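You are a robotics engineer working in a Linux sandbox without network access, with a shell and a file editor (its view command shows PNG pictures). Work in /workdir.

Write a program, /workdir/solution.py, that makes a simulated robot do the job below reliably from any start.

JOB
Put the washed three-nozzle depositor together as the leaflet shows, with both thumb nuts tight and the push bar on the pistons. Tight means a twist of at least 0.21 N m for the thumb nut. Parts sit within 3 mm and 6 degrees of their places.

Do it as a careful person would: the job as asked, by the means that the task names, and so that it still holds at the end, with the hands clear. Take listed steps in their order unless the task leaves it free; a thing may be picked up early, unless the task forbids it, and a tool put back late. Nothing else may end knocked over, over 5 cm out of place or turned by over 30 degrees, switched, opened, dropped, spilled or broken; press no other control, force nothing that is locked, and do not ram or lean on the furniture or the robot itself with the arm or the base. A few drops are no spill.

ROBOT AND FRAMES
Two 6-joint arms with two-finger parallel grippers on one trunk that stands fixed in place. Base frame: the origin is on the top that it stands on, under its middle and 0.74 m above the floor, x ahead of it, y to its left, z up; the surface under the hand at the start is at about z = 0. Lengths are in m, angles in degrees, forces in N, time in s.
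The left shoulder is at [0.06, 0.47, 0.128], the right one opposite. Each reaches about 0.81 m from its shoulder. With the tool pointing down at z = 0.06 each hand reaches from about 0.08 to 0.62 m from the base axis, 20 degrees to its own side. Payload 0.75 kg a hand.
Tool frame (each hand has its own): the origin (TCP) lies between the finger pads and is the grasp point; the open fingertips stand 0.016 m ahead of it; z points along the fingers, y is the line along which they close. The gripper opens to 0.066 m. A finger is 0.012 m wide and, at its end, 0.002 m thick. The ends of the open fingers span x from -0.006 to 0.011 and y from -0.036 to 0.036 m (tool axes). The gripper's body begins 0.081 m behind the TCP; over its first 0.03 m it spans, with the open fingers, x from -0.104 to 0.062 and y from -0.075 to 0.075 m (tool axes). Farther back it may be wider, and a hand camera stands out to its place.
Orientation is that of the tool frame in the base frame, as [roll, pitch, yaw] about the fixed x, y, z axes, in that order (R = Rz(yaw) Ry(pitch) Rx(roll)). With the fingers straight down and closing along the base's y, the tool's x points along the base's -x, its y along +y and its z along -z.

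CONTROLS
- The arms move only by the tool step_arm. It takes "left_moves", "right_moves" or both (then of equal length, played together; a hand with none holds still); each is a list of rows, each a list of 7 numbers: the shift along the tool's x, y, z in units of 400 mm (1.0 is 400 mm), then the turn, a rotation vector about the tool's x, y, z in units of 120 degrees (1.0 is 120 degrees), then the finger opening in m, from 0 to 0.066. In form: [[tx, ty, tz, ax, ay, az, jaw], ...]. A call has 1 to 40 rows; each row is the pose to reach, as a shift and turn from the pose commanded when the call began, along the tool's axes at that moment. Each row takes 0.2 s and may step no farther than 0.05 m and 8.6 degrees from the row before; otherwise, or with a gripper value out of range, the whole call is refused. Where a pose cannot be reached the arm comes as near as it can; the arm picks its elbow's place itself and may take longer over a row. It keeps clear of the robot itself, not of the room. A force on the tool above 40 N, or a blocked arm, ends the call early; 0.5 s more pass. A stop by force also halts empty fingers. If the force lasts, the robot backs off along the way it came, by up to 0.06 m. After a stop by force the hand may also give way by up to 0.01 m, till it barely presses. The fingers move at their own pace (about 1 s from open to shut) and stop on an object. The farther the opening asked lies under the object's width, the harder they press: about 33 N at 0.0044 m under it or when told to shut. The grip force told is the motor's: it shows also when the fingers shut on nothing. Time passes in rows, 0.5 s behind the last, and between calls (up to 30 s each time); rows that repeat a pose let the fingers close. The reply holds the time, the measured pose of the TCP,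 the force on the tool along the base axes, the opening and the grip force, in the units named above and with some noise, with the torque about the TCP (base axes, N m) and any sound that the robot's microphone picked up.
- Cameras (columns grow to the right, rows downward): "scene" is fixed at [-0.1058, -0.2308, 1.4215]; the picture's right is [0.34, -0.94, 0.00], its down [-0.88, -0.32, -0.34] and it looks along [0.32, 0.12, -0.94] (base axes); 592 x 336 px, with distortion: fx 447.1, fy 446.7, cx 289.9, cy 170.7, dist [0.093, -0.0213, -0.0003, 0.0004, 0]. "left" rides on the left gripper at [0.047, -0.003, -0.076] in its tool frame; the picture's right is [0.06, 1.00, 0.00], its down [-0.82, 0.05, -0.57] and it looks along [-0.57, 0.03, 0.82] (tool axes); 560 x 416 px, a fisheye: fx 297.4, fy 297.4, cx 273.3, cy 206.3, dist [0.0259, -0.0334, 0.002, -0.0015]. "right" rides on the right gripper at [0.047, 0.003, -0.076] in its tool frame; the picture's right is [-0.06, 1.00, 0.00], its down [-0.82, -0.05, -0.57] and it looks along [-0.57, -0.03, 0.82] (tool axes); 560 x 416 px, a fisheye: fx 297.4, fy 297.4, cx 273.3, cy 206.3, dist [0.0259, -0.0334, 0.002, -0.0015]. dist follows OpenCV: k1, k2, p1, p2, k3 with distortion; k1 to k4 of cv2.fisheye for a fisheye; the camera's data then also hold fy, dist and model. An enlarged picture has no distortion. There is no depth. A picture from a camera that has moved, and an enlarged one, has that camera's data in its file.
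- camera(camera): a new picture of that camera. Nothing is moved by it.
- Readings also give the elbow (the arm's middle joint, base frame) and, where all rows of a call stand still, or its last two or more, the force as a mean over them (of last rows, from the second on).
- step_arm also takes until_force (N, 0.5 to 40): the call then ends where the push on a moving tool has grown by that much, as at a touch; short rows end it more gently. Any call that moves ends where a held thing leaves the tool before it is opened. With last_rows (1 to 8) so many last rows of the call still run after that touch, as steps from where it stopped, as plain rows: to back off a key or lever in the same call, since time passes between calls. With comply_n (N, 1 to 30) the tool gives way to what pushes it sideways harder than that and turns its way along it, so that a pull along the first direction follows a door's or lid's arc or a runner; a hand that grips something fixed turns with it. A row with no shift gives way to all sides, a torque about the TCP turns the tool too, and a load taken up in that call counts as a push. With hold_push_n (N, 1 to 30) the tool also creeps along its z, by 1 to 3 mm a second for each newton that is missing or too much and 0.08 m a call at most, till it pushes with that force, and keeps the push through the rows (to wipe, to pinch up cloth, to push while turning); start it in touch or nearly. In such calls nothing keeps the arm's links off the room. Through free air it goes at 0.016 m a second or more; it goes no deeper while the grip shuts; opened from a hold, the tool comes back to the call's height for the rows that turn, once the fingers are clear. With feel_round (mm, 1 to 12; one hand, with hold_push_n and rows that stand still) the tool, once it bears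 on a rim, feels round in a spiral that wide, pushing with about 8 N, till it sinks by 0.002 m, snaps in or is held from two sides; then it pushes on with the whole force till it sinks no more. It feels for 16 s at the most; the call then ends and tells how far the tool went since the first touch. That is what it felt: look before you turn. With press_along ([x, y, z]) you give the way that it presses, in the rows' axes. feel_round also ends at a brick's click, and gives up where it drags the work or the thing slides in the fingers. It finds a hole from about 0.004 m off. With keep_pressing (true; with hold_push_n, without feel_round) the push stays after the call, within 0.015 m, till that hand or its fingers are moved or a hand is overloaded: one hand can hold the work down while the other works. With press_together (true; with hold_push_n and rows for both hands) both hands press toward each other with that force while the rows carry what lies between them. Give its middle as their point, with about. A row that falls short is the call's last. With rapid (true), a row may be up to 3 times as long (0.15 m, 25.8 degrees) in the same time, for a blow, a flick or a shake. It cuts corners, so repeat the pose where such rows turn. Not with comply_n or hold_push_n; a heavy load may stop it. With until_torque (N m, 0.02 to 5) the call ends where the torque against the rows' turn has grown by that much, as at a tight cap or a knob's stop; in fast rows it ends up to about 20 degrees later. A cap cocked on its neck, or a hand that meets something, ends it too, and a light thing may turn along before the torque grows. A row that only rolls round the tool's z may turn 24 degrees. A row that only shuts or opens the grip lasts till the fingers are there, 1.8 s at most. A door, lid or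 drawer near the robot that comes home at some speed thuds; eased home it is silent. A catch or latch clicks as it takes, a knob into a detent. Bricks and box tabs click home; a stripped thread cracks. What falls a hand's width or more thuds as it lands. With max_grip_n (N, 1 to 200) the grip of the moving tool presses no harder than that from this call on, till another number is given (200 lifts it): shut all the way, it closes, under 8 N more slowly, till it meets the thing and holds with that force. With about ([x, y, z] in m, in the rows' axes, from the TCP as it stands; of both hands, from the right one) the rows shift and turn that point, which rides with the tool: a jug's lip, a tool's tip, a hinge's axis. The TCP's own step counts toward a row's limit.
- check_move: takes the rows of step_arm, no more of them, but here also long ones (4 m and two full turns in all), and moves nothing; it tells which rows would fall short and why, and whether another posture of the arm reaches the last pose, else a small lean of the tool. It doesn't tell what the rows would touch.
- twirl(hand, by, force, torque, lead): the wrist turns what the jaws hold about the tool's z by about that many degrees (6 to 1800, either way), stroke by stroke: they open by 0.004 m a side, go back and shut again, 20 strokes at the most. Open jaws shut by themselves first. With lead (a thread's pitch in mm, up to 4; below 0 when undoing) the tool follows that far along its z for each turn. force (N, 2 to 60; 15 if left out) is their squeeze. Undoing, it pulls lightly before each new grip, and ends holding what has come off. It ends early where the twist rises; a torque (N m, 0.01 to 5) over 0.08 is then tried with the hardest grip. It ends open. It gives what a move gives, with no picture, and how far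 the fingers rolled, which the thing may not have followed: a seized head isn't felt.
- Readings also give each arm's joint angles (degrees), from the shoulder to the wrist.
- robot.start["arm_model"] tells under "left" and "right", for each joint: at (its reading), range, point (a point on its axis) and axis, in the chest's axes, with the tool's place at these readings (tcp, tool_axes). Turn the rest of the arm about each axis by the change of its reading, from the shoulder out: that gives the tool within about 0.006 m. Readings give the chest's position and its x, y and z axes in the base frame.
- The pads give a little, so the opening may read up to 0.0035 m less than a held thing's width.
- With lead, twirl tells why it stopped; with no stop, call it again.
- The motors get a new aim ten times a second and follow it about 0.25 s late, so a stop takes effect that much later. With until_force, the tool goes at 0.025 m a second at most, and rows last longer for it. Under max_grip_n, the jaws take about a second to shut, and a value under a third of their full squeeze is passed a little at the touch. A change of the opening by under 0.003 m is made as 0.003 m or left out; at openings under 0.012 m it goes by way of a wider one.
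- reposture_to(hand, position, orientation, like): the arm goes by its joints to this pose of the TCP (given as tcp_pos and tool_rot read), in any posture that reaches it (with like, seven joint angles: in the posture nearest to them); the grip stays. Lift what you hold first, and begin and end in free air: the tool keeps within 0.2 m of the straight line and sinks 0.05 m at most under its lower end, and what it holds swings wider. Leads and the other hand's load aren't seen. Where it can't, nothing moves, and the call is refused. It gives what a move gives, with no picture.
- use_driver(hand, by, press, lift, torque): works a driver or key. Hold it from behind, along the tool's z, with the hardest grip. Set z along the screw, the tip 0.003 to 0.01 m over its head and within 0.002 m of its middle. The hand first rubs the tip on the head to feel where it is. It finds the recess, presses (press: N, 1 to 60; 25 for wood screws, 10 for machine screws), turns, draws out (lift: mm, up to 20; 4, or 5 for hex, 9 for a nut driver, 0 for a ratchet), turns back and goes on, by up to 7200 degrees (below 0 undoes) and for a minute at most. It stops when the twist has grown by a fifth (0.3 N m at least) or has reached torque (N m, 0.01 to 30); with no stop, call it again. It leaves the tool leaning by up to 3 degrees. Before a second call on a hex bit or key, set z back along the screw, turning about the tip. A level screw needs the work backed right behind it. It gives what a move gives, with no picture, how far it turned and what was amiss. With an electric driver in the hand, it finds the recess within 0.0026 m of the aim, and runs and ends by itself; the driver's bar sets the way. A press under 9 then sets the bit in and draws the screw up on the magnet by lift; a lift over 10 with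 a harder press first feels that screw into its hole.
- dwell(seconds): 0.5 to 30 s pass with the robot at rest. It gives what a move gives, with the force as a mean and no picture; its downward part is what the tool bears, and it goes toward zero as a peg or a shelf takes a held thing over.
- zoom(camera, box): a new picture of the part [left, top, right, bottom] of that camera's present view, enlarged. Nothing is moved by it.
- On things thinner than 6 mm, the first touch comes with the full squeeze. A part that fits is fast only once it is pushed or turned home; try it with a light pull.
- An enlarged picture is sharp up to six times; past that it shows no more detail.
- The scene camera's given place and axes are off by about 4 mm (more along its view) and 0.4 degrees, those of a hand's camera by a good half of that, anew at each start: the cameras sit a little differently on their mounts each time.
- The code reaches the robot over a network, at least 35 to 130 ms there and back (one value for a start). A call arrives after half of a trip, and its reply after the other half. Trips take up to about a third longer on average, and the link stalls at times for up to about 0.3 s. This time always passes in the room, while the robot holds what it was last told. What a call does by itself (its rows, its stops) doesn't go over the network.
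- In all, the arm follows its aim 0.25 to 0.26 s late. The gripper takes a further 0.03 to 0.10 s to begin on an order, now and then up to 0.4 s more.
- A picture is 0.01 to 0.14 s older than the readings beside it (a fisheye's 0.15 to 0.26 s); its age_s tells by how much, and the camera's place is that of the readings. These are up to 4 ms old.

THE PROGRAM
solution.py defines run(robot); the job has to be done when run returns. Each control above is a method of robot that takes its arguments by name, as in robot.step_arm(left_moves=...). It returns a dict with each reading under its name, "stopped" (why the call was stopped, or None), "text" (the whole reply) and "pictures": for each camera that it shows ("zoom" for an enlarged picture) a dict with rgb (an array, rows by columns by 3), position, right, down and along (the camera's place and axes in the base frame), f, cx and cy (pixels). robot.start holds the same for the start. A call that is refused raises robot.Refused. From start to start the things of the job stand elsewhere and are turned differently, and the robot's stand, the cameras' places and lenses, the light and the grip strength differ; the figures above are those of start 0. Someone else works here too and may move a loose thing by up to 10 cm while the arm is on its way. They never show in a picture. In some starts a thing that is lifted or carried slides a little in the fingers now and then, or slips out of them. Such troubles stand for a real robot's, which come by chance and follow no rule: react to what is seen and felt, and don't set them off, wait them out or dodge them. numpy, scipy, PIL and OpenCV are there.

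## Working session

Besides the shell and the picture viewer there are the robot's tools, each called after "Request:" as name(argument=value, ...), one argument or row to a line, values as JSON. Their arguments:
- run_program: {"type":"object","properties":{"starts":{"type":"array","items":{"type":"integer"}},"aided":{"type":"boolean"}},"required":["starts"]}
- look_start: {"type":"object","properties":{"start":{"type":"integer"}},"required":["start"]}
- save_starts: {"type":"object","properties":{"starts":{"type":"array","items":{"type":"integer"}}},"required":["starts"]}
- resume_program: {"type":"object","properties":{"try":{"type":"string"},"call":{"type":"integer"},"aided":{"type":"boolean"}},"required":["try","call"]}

Start 0 reads:
clock: 0.0
left_tcp_pos: [0.3482, 0.0675, 0.2421]
left_tool_rot: [179.3, -0.4, -180.0]
left_force: [0.4, -0.8, 0.7]
left_ft_torque: [0.04, 0.04, -0.01]
left_width: 0.0659
left_grip_force: 0.1
left_joint angles: [54.4, 33.0, 0.0, 38.6, 0.0, 109.2, 54.3]
left_elbow: [0.1841, 0.2968, 0.3471]
right_tcp_pos: [0.2922, -0.2012, 0.3007]
right_tool_rot: [-179.7, -0.3, 179.8]
right_force: [-0.9, -0.5, -0.1]
right_ft_torque: [-0.03, 0.05, -0.01]
right_width: 0.0659
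right_grip_force: 0.0
right_joint angles: [49.1, 1.2, 0.0, 74.5, 0.1, 104.7, 49.3]
right_elbow: [0.103, -0.42, 0.4269]
chest position: [-0.0, 0.0001, 0.1281]
chest axes: [[1.0, 0.0004, 0.0], [-0.0004, 1.0, 0.0], [0.0, 0.0, 1.0]]
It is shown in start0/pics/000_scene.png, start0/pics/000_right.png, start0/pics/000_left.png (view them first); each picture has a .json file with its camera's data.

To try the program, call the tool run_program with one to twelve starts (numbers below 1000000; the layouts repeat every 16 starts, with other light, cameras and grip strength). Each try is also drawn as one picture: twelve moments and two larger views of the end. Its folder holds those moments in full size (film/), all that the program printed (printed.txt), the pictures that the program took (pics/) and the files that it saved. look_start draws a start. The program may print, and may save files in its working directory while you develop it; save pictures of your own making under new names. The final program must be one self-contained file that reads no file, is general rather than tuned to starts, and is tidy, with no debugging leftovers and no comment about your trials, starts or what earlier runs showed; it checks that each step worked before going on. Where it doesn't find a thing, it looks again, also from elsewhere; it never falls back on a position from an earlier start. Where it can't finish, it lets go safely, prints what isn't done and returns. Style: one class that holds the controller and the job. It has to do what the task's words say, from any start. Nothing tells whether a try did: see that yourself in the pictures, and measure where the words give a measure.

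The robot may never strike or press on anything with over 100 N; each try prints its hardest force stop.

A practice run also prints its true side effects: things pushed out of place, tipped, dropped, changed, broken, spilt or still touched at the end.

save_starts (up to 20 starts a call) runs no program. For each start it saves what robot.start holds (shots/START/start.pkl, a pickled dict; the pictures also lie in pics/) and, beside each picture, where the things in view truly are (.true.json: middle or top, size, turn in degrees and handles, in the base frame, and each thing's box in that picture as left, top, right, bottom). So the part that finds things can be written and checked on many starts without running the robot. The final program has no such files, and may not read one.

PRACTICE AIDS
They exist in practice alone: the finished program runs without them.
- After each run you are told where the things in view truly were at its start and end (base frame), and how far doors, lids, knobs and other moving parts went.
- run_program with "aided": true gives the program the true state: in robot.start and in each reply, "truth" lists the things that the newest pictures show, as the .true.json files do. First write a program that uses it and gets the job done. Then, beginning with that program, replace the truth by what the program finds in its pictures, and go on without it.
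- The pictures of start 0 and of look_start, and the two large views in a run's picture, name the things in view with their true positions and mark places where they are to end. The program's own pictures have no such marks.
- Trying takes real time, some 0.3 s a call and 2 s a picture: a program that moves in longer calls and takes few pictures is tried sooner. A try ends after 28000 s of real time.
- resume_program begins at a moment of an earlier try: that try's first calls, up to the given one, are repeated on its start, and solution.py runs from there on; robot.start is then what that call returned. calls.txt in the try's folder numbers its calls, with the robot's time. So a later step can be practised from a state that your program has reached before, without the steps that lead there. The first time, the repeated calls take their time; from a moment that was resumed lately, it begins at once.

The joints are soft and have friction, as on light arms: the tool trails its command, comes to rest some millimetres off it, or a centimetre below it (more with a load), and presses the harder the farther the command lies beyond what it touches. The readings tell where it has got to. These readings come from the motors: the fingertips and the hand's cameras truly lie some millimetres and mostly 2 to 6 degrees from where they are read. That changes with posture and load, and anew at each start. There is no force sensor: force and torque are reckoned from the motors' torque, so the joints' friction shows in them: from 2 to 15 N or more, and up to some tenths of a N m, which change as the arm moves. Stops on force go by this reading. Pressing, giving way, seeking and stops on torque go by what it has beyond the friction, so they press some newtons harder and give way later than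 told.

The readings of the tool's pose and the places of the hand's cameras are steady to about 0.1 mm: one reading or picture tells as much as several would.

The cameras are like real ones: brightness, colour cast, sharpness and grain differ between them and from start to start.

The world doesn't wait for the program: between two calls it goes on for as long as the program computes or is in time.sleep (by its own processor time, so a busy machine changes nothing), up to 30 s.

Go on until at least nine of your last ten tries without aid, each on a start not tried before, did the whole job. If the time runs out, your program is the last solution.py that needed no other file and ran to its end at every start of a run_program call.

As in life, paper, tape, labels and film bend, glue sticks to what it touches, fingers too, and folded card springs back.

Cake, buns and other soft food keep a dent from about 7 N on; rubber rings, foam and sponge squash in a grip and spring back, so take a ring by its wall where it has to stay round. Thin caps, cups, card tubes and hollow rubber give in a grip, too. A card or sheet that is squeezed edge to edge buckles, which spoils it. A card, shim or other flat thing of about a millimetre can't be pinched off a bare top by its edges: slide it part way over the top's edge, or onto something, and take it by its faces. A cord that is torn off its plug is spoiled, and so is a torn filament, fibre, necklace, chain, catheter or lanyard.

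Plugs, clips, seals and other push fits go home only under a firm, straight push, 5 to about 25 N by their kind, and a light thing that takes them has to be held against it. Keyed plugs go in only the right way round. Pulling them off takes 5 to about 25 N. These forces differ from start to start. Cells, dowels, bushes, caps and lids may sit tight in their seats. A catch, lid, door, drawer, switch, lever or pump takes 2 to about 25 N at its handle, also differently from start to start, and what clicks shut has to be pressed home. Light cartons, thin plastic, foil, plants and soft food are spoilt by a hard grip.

```bash
cd /workdir; ls -laR . | head -60; nproc; free -g; python3 -c "import numpy, scipy, cv2, PIL; print(numpy.__version__, scipy.__version__, cv2.__version__, PIL.__version__)"; python3 --version
```

```text
.:
total 16
drwxr-xr-x  4 agent agent 4096 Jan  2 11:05 .
drwxr-xr-x 22 root  root  4096 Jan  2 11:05 ..
drwxr-xr-x  2 agent agent 4096 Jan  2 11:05 pics
drwxr-xr-x  3 agent agent 4096 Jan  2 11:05 start0

./pics:
total 8
drwxr-xr-x 2 agent agent 4096 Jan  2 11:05 .
drwxr-xr-x 4 agent agent 4096 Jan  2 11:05 ..

./start0:
total 12
drwxr-xr-x 3 agent agent 4096 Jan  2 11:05 .
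drwxr-xr-x 4 agent agent 4096 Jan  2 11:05 ..
drwxr-xr-x 2 agent agent 4096 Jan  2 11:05 pics

./start0/pics:
total 988
drwxr-xr-x 2 agent agent   4096 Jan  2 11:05 .
drwxr-xr-x 3 agent agent   4096 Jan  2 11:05 ..
-rw-r--r-- 1 agent agent    273 Jan  1  1970 000_left.json
-rw-r--r-- 1 agent agent 354712 Jan  1  1970 000_left.png
-rw-r--r-- 1 agent agent    275 Jan  1  1970 000_right.json
-rw-r--r-- 1 agent agent 295530 Jan  1  1970 000_right.png
-rw-r--r-- 1 agent agent    276 Jan  1  1970 000_scene.json
-rw-r--r-- 1 agent agent 332469 Jan  1  1970 000_scene.png
2
               total        used        free      shared  buff/cache   available
Mem:               3           0           3           0           0           3
Swap:              0           0           0
2.3.5 1.16.1 4.12.0 12.3.0
Python 3.13.15
```

View /workdir/start0/pics/000_scene.png

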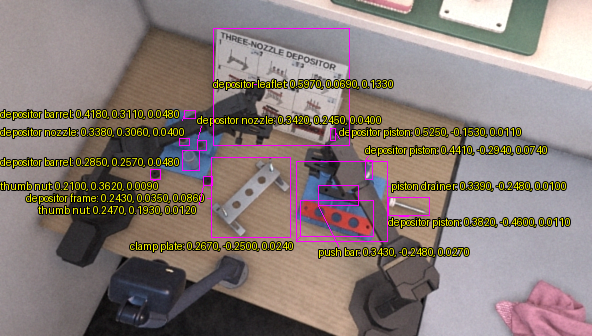

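View /workdir/start0/pics/000_right.png

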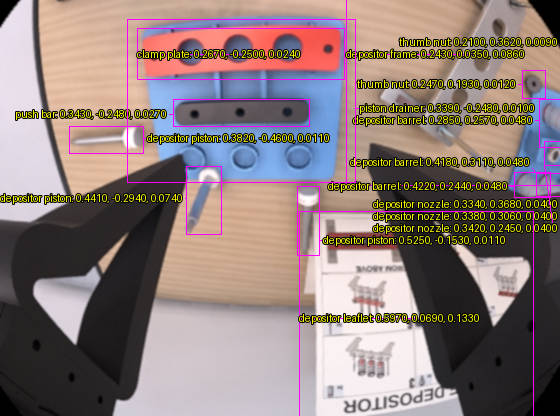

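View /workdir/start0/pics/000_left.png

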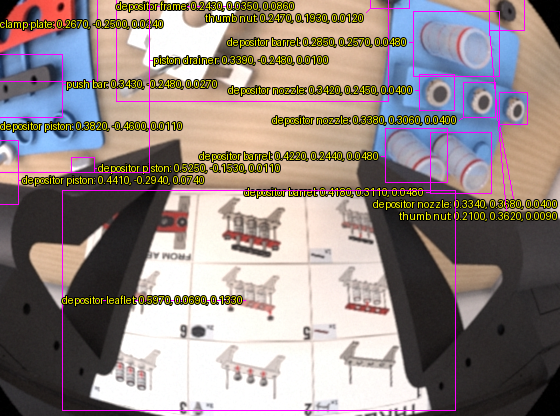

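Request:
save_starts(
  starts=[0,1,2,3,4,5,6,7,8,9,10,11,12,13,14,15],
)

```text
shots/0: start.pkl, pics/000_scene.true.json, pics/000_right.true.json, pics/000_left.true.json
shots/1: start.pkl, pics/000_scene.true.json, pics/000_right.true.json, pics/000_left.true.json
shots/2: start.pkl, pics/000_scene.true.json, pics/000_right.true.json, pics/000_left.true.json
shots/3: start.pkl, pics/000_scene.true.json, pics/000_right.true.json, pics/000_left.true.json
shots/4: start.pkl, pics/000_scene.true.json, pics/000_right.true.json, pics/000_left.true.json
shots/5: start.pkl, pics/000_scene.true.json, pics/000_right.true.json, pics/000_left.true.json
shots/6: start.pkl, pics/000_scene.true.json, pics/000_right.true.json, pics/000_left.true.json
shots/7: start.pkl, pics/000_scene.true.json, pics/000_right.true.json, pics/000_left.true.json
shots/8: start.pkl, pics/000_scene.true.json, pics/000_right.true.json, pics/000_left.true.json
shots/9: start.pkl, pics/000_scene.true.json, pics/000_right.true.json, pics/000_left.true.json
shots/10: start.pkl, pics/000_scene.true.json, pics/000_right.true.json, pics/000_left.true.json
shots/11: start.pkl, pics/000_scene.true.json, pics/000_right.true.json, pics/000_left.true.json
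shots/12: start.pkl, pics/000_scene.true.json, pics/000_right.true.json, pics/000_left.true.json
shots/13: start.pkl, pics/000_scene.true.json, pics/000_right.true.json, pics/000_left.true.json
shots/14: start.pkl, pics/000_scene.true.json, pics/000_right.true.json, pics/000_left.true.json
shots/15: start.pkl, pics/000_scene.true.json, pics/000_right.true.json, pics/000_left.true.json
```

```bash
cd /workdir; cat start0/pics/*.json; ls -R shots | head -30
```

```text
{"position": [0.3019, 0.0639, 0.318], "right": [-0.0592, 0.9982, 0.0125], "down": [0.8209, 0.0415, 0.5697], "along": [0.5681, 0.0439, -0.8218], "f": 297.4, "cx": 273.3, "cy": 206.3, "fy": 297.4, "dist": [0.0259, -0.0334, 0.002, -0.0015], "model": "fisheye", "age_s": 0.233}{"position": [0.2448, -0.1969, 0.3779], "right": [0.0637, 0.998, -0.0056], "down": [0.8196, -0.0491, 0.5708], "along": [0.5694, -0.041, -0.8211], "f": 297.4, "cx": 273.3, "cy": 206.3, "fy": 297.4, "dist": [0.0259, -0.0334, 0.002, -0.0015], "model": "fisheye", "age_s": 0.206}{"position": [-0.1058, -0.2308, 1.4215], "right": [0.3426, -0.9395, 0.0], "down": [-0.8832, -0.322, -0.341], "along": [0.3203, 0.1168, -0.9401], "f": 447.1, "cx": 289.9, "cy": 170.7, "fy": 446.7, "dist": [0.093, -0.0213, -0.0003, 0.0004, 0], "model": "radial", "age_s": 0.133}shots:
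0
1
10
11
12
13
14
15
2
3
4
5
6
7
8
9

shots/0:
pics
start.pkl

shots/0/pics:
000_left.json
000_left.png
000_left.true.json
000_right.json
000_right.png
000_right.true.json
000_scene.json
```

```bash
cd /workdir; cat shots/0/pics/000_scene.true.json; echo; cat shots/0/pics/000_right.true.json; echo;  python3 -c "
import pickle
d=pickle.load(open('shots/0/start.pkl','rb'))
for k,v in d.items():
    if k=='pictures':
        for kk,vv in v.items(): print(kk,{a:(b if a!='rgb' else b.shape) for a,b in vv.items()})
    else: print(k,v)
"
```

```text
{"time_s": 0.0, "things": [{"name": "depositor frame", "centre": [0.243, 0.035, 0.086], "size": [0.232, 0.14, 0.171], "yaw": 156.0, "tilt": 0, "foot_top_z": [0.0, 0.171], "box": [211, 157, 290, 237]}, {"name": "depositor nozzle", "centre": [0.334, 0.368, 0.04], "size": [0.03, 0.03, 0.044], "yaw": -86.0, "tilt": 0, "foot_top_z": [0.018, 0.062]}, {"name": "depositor barrel", "centre": [0.285, 0.257, 0.048], "size": [0.04, 0.04, 0.08], "yaw": 100.0, "tilt": 0, "foot_top_z": [0.008, 0.088], "box": [182, 150, 199, 170]}, {"name": "depositor piston", "centre": [0.382, -0.46, 0.011], "size": [0.03, 0.03, 0.132], "yaw": 5.0, "tilt": 95, "foot_top_z": [-0.015, 0.037], "box": [388, 197, 429, 215]}, {"name": "depositor nozzle", "centre": [0.338, 0.306, 0.04], "size": [0.03, 0.03, 0.044], "yaw": -86.0, "tilt": 0, "foot_top_z": [0.018, 0.062], "box": [179, 138, 189, 145]}, {"name": "depositor barrel", "centre": [0.418, 0.311, 0.048], "size": [0.04, 0.04, 0.08], "yaw": -87.0, "tilt": 0, "foot_top_z": [0.008, 0.088], "box": [184, 110, 195, 118]}, {"name": "depositor piston", "centre": [0.441, -0.294, 0.074], "size": [0.03, 0.03, 0.132], "yaw": 95.0, "tilt": 0, "foot_top_z": [0.008, 0.14], "box": [365, 160, 372, 179]}, {"name": "depositor nozzle",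 "centre": [0.342, 0.245, 0.04], "size": [0.03, 0.03, 0.044], "yaw": -86.0, "tilt": 0, "foot_top_z": [0.018, 0.062], "box": [197, 140, 206, 150]}, {"name": "depositor barrel", "centre": [0.422, 0.244, 0.048], "size": [0.04, 0.04, 0.08], "yaw": -87.0, "tilt": 0, "foot_top_z": [0.008, 0.088]}, {"name": "depositor piston", "centre": [0.525, -0.153, 0.011], "size": [0.03, 0.03, 0.132], "yaw": 86.0, "tilt": 95, "foot_top_z": [-0.015, 0.037], "box": [330, 128, 335, 140]}, {"name": "clamp plate", "centre": [0.267, -0.25, 0.024], "size": [0.232, 0.052, 0.008], "yaw": -88.0, "tilt": 0, "foot_top_z": [0.02, 0.028], "box": [300, 200, 373, 236]}, {"name": "push bar", "centre": [0.343, -0.248, 0.027], "size": [0.164, 0.028, 0.014], "yaw": -88.0, "tilt": 0, "foot_top_z": [0.02, 0.034], "box": [318, 185, 358, 205]}, {"name": "thumb nut", "centre": [0.21, 0.362, 0.009], "size": [0.03, 0.03, 0.017], "yaw": -14.0, "tilt": 0, "foot_top_z": [0.0, 0.017], "box": [150, 169, 160, 179]}, {"name": "thumb nut", "centre": [0.247, 0.193, 0.012], "size": [0.03, 0.03, 0.017], "yaw": -28.0, "tilt": 43, "foot_top_z": [-0.007, 0.031], "box": [203, 176, 212, 185]}, {"name": "depositor leaflet", "centre": [0.597, 0.069, 0.133], "size": [0.42, 0.193, 0.265], "yaw": -89.0, "tilt": 0, "foot_top_z": [0.0, 0.265], "box": [213, 28, 349, 145]}, {"name": "piston drainer", "centre": [0.339, -0.248, 0.01], "size": [0.25, 0.22, 0.02], "yaw": -88.0, "tilt": 0, "foot_top_z": [0.0, 0.02], "box": [296, 161, 387, 241]}]}
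{"time_s": 0.0, "things": [{"name": "depositor frame", "centre": [0.243, 0.035, 0.086], "size": [0.232, 0.14, 0.171], "yaw": 156.0, "tilt": 0, "foot_top_z": [0.0, 0.171], "box": [346, -79, 603, 185]}, {"name": "depositor nozzle", "centre": [0.334, 0.368, 0.04], "size": [0.03, 0.03, 0.044], "yaw": -86.0, "tilt": 0, "foot_top_z": [0.018, 0.062], "box": [577, 148, 590, 169]}, {"name": "depositor barrel", "centre": [0.285, 0.257, 0.048], "size": [0.04, 0.04, 0.08], "yaw": 100.0, "tilt": 0, "foot_top_z": [0.008, 0.088], "box": [539, 99, 586, 147]}, {"name": "depositor piston", "centre": [0.382, -0.46, 0.011], "size": [0.03, 0.03, 0.132], "yaw": 5.0, "tilt": 95, "foot_top_z": [-0.015, 0.037], "box": [69, 126, 143, 153]}, {"name": "depositor nozzle", "centre": [0.338, 0.306, 0.04], "size": [0.03, 0.03, 0.044], "yaw": -86.0, "tilt": 0, "foot_top_z": [0.018, 0.062], "box": [562, 145, 577, 167]}, {"name": "depositor barrel", "centre": [0.418, 0.311, 0.048], "size": [0.04, 0.04, 0.08], "yaw": -87.0, "tilt": 0, "foot_top_z": [0.008, 0.088], "box": [536, 173, 566, 196]}, {"name": "depositor piston", "centre": [0.441, -0.294, 0.074], "size": [0.03, 0.03, 0.132], "yaw": 95.0, "tilt": 0, "foot_top_z": [0.008, 0.14], "box": [186, 166, 221, 234]}, {"name": "depositor nozzle", "centre": [0.342, 0.245, 0.04], "size": [0.03, 0.03, 0.044], "yaw": -86.0, "tilt": 0, "foot_top_z": [0.018, 0.062], "box": [544, 141, 561, 165]}, {"name": "depositor barrel", "centre": [0.422, 0.244, 0.048], "size": [0.04, 0.04, 0.08], "yaw": -87.0, "tilt": 0, "foot_top_z": [0.008, 0.088], "box": [514, 172, 550, 197]}, {"name": "depositor piston", "centre": [0.525, -0.153, 0.011], "size": [0.03, 0.03, 0.132], "yaw": 86.0, "tilt": 95, "foot_top_z": [-0.015, 0.037], "box": [297, 186, 319, 255]}, {"name": "clamp plate",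 "centre": [0.267, -0.25, 0.024], "size": [0.232, 0.052, 0.008], "yaw": -88.0, "tilt": 0, "foot_top_z": [0.02, 0.028], "box": [137, 28, 344, 79]}, {"name": "push bar", "centre": [0.343, -0.248, 0.027], "size": [0.164, 0.028, 0.014], "yaw": -88.0, "tilt": 0, "foot_top_z": [0.02, 0.034], "box": [173, 99, 309, 126]}, {"name": "thumb nut", "centre": [0.21, 0.362, 0.009], "size": [0.03, 0.03, 0.017], "yaw": -14.0, "tilt": 0, "foot_top_z": [0.0, 0.017], "box": [574, 77, 590, 103]}, {"name": "thumb nut", "centre": [0.247, 0.193, 0.012], "size": [0.03, 0.03, 0.017], "yaw": -28.0, "tilt": 43, "foot_top_z": [-0.007, 0.031], "box": [522, 70, 545, 98]}, {"name": "depositor leaflet", "centre": [0.597, 0.069, 0.133], "size": [0.42, 0.193, 0.265], "yaw": -89.0, "tilt": 0, "foot_top_z": [0.0, 0.265], "box": [299, 211, 533, 423]}, {"name": "piston drainer", "centre": [0.339, -0.248, 0.01], "size": [0.25, 0.22, 0.02], "yaw": -88.0, "tilt": 0, "foot_top_z": [0.0, 0.02], "box": [127, 19, 355, 182]}]}
stopped None
text clock: 0.0
left_tcp_pos: [0.3482, 0.0675, 0.2421]
left_tool_rot: [179.3, -0.4, -180.0]
left_force: [0.4, -0.8, 0.7]
left_ft_torque: [0.04, 0.04, -0.01]
left_width: 0.0659
left_grip_force: 0.1
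left_joint angles: [54.4, 33.0, 0.0, 38.6, 0.0, 109.2, 54.3]
left_elbow: [0.1841, 0.2968, 0.3471]
right_tcp_pos: [0.2922, -0.2012, 0.3007]
right_tool_rot: [-179.7, -0.3, 179.8]
right_force: [-0.9, -0.5, -0.1]
right_ft_torque: [-0.03, 0.05, -0.01]
right_width: 0.0659
right_grip_force: 0.0
right_joint angles: [49.1, 1.2, 0.0, 74.5, 0.1, 104.7, 49.3]
right_elbow: [0.103, -0.42, 0.4269]
chest position: [-0.0, 0.0001, 0.1281]
chest axes: [[1.0, 0.0004, 0.0], [-0.0004, 1.0, 0.0], [0.0, 0.0, 1.0]]
clock 0.0
left_tcp_pos [0.3482, 0.0675, 0.2421]
left_tool_rot [179.3, -0.4, -180.0]
left_force [0.4, -0.8, 0.7]
left_ft_torque [0.04, 0.04, -0.01]
left_width 0.0659
left_grip_force 0.1
left_joint angles [54.4, 33.0, 0.0, 38.6, 0.0, 109.2, 54.3]
left_elbow [0.1841, 0.2968, 0.3471]
right_tcp_pos [0.2922, -0.2012, 0.3007]
right_tool_rot [-179.7, -0.3, 179.8]
right_force [-0.9, -0.5, -0.1]
right_ft_torque [-0.03, 0.05, -0.01]
right_width 0.0659
right_grip_force 0.0
right_joint angles [49.1, 1.2, 0.0, 74.5, 0.1, 104.7, 49.3]
right_elbow [0.103, -0.42, 0.4269]
chest position [-0.0, 0.0001, 0.1281]
chest axes [[1.0, 0.0004, 0.0], [-0.0004, 1.0, 0.0], [0.0, 0.0, 1.0]]
scene {'position': array([-0.1058, -0.2308,  1.4215]), 'right': array([ 0.3426, -0.9395,  0.    ]), 'down': array([-0.8832, -0.322 , -0.341 ]), 'along': array([ 0.3203,  0.1168, -0.9401]), 'f': 447.1, 'cx': 289.9, 'cy': 170.7, 'fy': 446.7, 'dist': array([ 0.093 , -0.0213, -0.0003,  0.0004,  0.    ]), 'model': 'radial', 'age_s': 0.133, 'rgb': (336, 592, 3)}
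right {'position': array([ 0.2448, -0.1969,  0.3779]), 'right': array([ 0.0637,  0.998 , -0.0056]), 'down': array([ 0.8196, -0.0491,  0.5708]), 'along': array([ 0.5694, -0.041 , -0.8211]), 'f': 297.4, 'cx': 273.3, 'cy': 206.3, 'fy': 297.4, 'dist': array([ 0.0259, -0.0334,  0.002 , -0.0015]), 'model': 'fisheye', 'age_s': 0.206, 'rgb': (416, 560, 3)}
left {'position': array([0.3019, 0.0639, 0.318 ]), 'right': array([-0.0592,  0.9982,  0.0125]), 'down': array([0.8209, 0.0415, 0.5697]), 'along': array([ 0.5681,  0.0439, -0.8218]), 'f': 297.4, 'cx': 273.3, 'cy': 206.3, 'fy': 297.4, 'dist': array([ 0.0259, -0.0334,  0.002 , -0.0015]), 'model': 'fisheye', 'age_s': 0.233, 'rgb': (416, 560, 3)}
arm_model {'left': {'at': [54.38, 32.99, 0.0, 38.63, 0.0, 109.22, 54.3], 'range': [[-175.0, 175.0], [-104.0, 70.0], [0.0, 0.0], [2.0, 178.0], [-175.0, 175.0], [-105.0, 126.0], [-175.0, 175.0]], 'point': [[0.06, 0.47, -0.048], [0.06, 0.47, 0.0], [0.06, 0.47, 0.0], [0.1842, 0.2966, 0.2193], [0.2947, 0.1423, 0.2823], [0.35, 0.0652, 0.3139], [0.3491, 0.0664, 0.2092]], 'axis': [[0.0, 0.0, -1.0], [0.8129, 0.5823, 0.0], [0.0, 0.0, 0.0], [0.8129, 0.5823, 0.0], [-0.5526, 0.7714, -0.3155], [0.8129, 0.5824, 0.0], [0.0084, -0.0119, 0.9999]], 'slides': [False, False, False, False, False, False, False], 'tcp': [0.3484, 0.0676, 0.1142], 'tool_axes': [[-1.0, 0.0006, 0.0077], [0.0007, 0.9999, 0.0118], [-0.0076, 0.0119, -0.9999]]}, 'right': {'at': [49.14, 1.22, 0.0, 74.53, 0.08, 104.74, 49.35], 'range': [[-175.0, 175.0], [-104.0, 70.0], [0.0, 0.0], [2.0, 178.0], [-175.0, 175.0], [-105.0, 126.0], [-175.0, 175.0]], 'point': [[0.06, -0.47, -0.048], [0.06, -0.47, 0.0], [0.06, -0.47, 0.0], [0.1031, -0.4202, 0.2987], [0.2299, -0.2735, 0.348], [0.2933, -0.2002, 0.3726], [0.2926, -0.2008, 0.2678]], 'axis': [[0.0, 0.0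, 1.0], [-0.7563, 0.6542, 0.0], [0.0, 0.0, 0.0], [-0.7563, 0.6542, 0.0], [0.634, 0.7331, 0.2463], [-0.7566, 0.6539, 0.0013], [-0.0065, -0.0055, -1.0]], 'slides': [False, False, False, False, False, False, False], 'tcp': [0.2921, -0.2013, 0.1728], 'tool_axes': [[-1.0, 0.0041, 0.0057], [0.004, 1.0, -0.0055], [-0.0057, -0.0055, -1.0]]}}
```

```bash
cd /workdir; python3 -c "
import pickle, numpy as np, cv2
from PIL import Image
ims=[]
for s in range(16):
    d=pickle.load(open(f'shots/{s}/start.pkl','rb'))
    im=d['pictures']['scene']['rgb'].copy()
    cv2.putText(im,str(s),(5,25),0,0.8,(255,255,0),2)
    ims.append(im)
for k in range(2):
    rows=[np.hstack(ims[k*8+i*2:k*8+i*2+2]) for i in range(4)]
    Image.fromarray(np.vstack(rows)).save(f'pics/scenes{k}.png')
"
```

```text
(no output)
```

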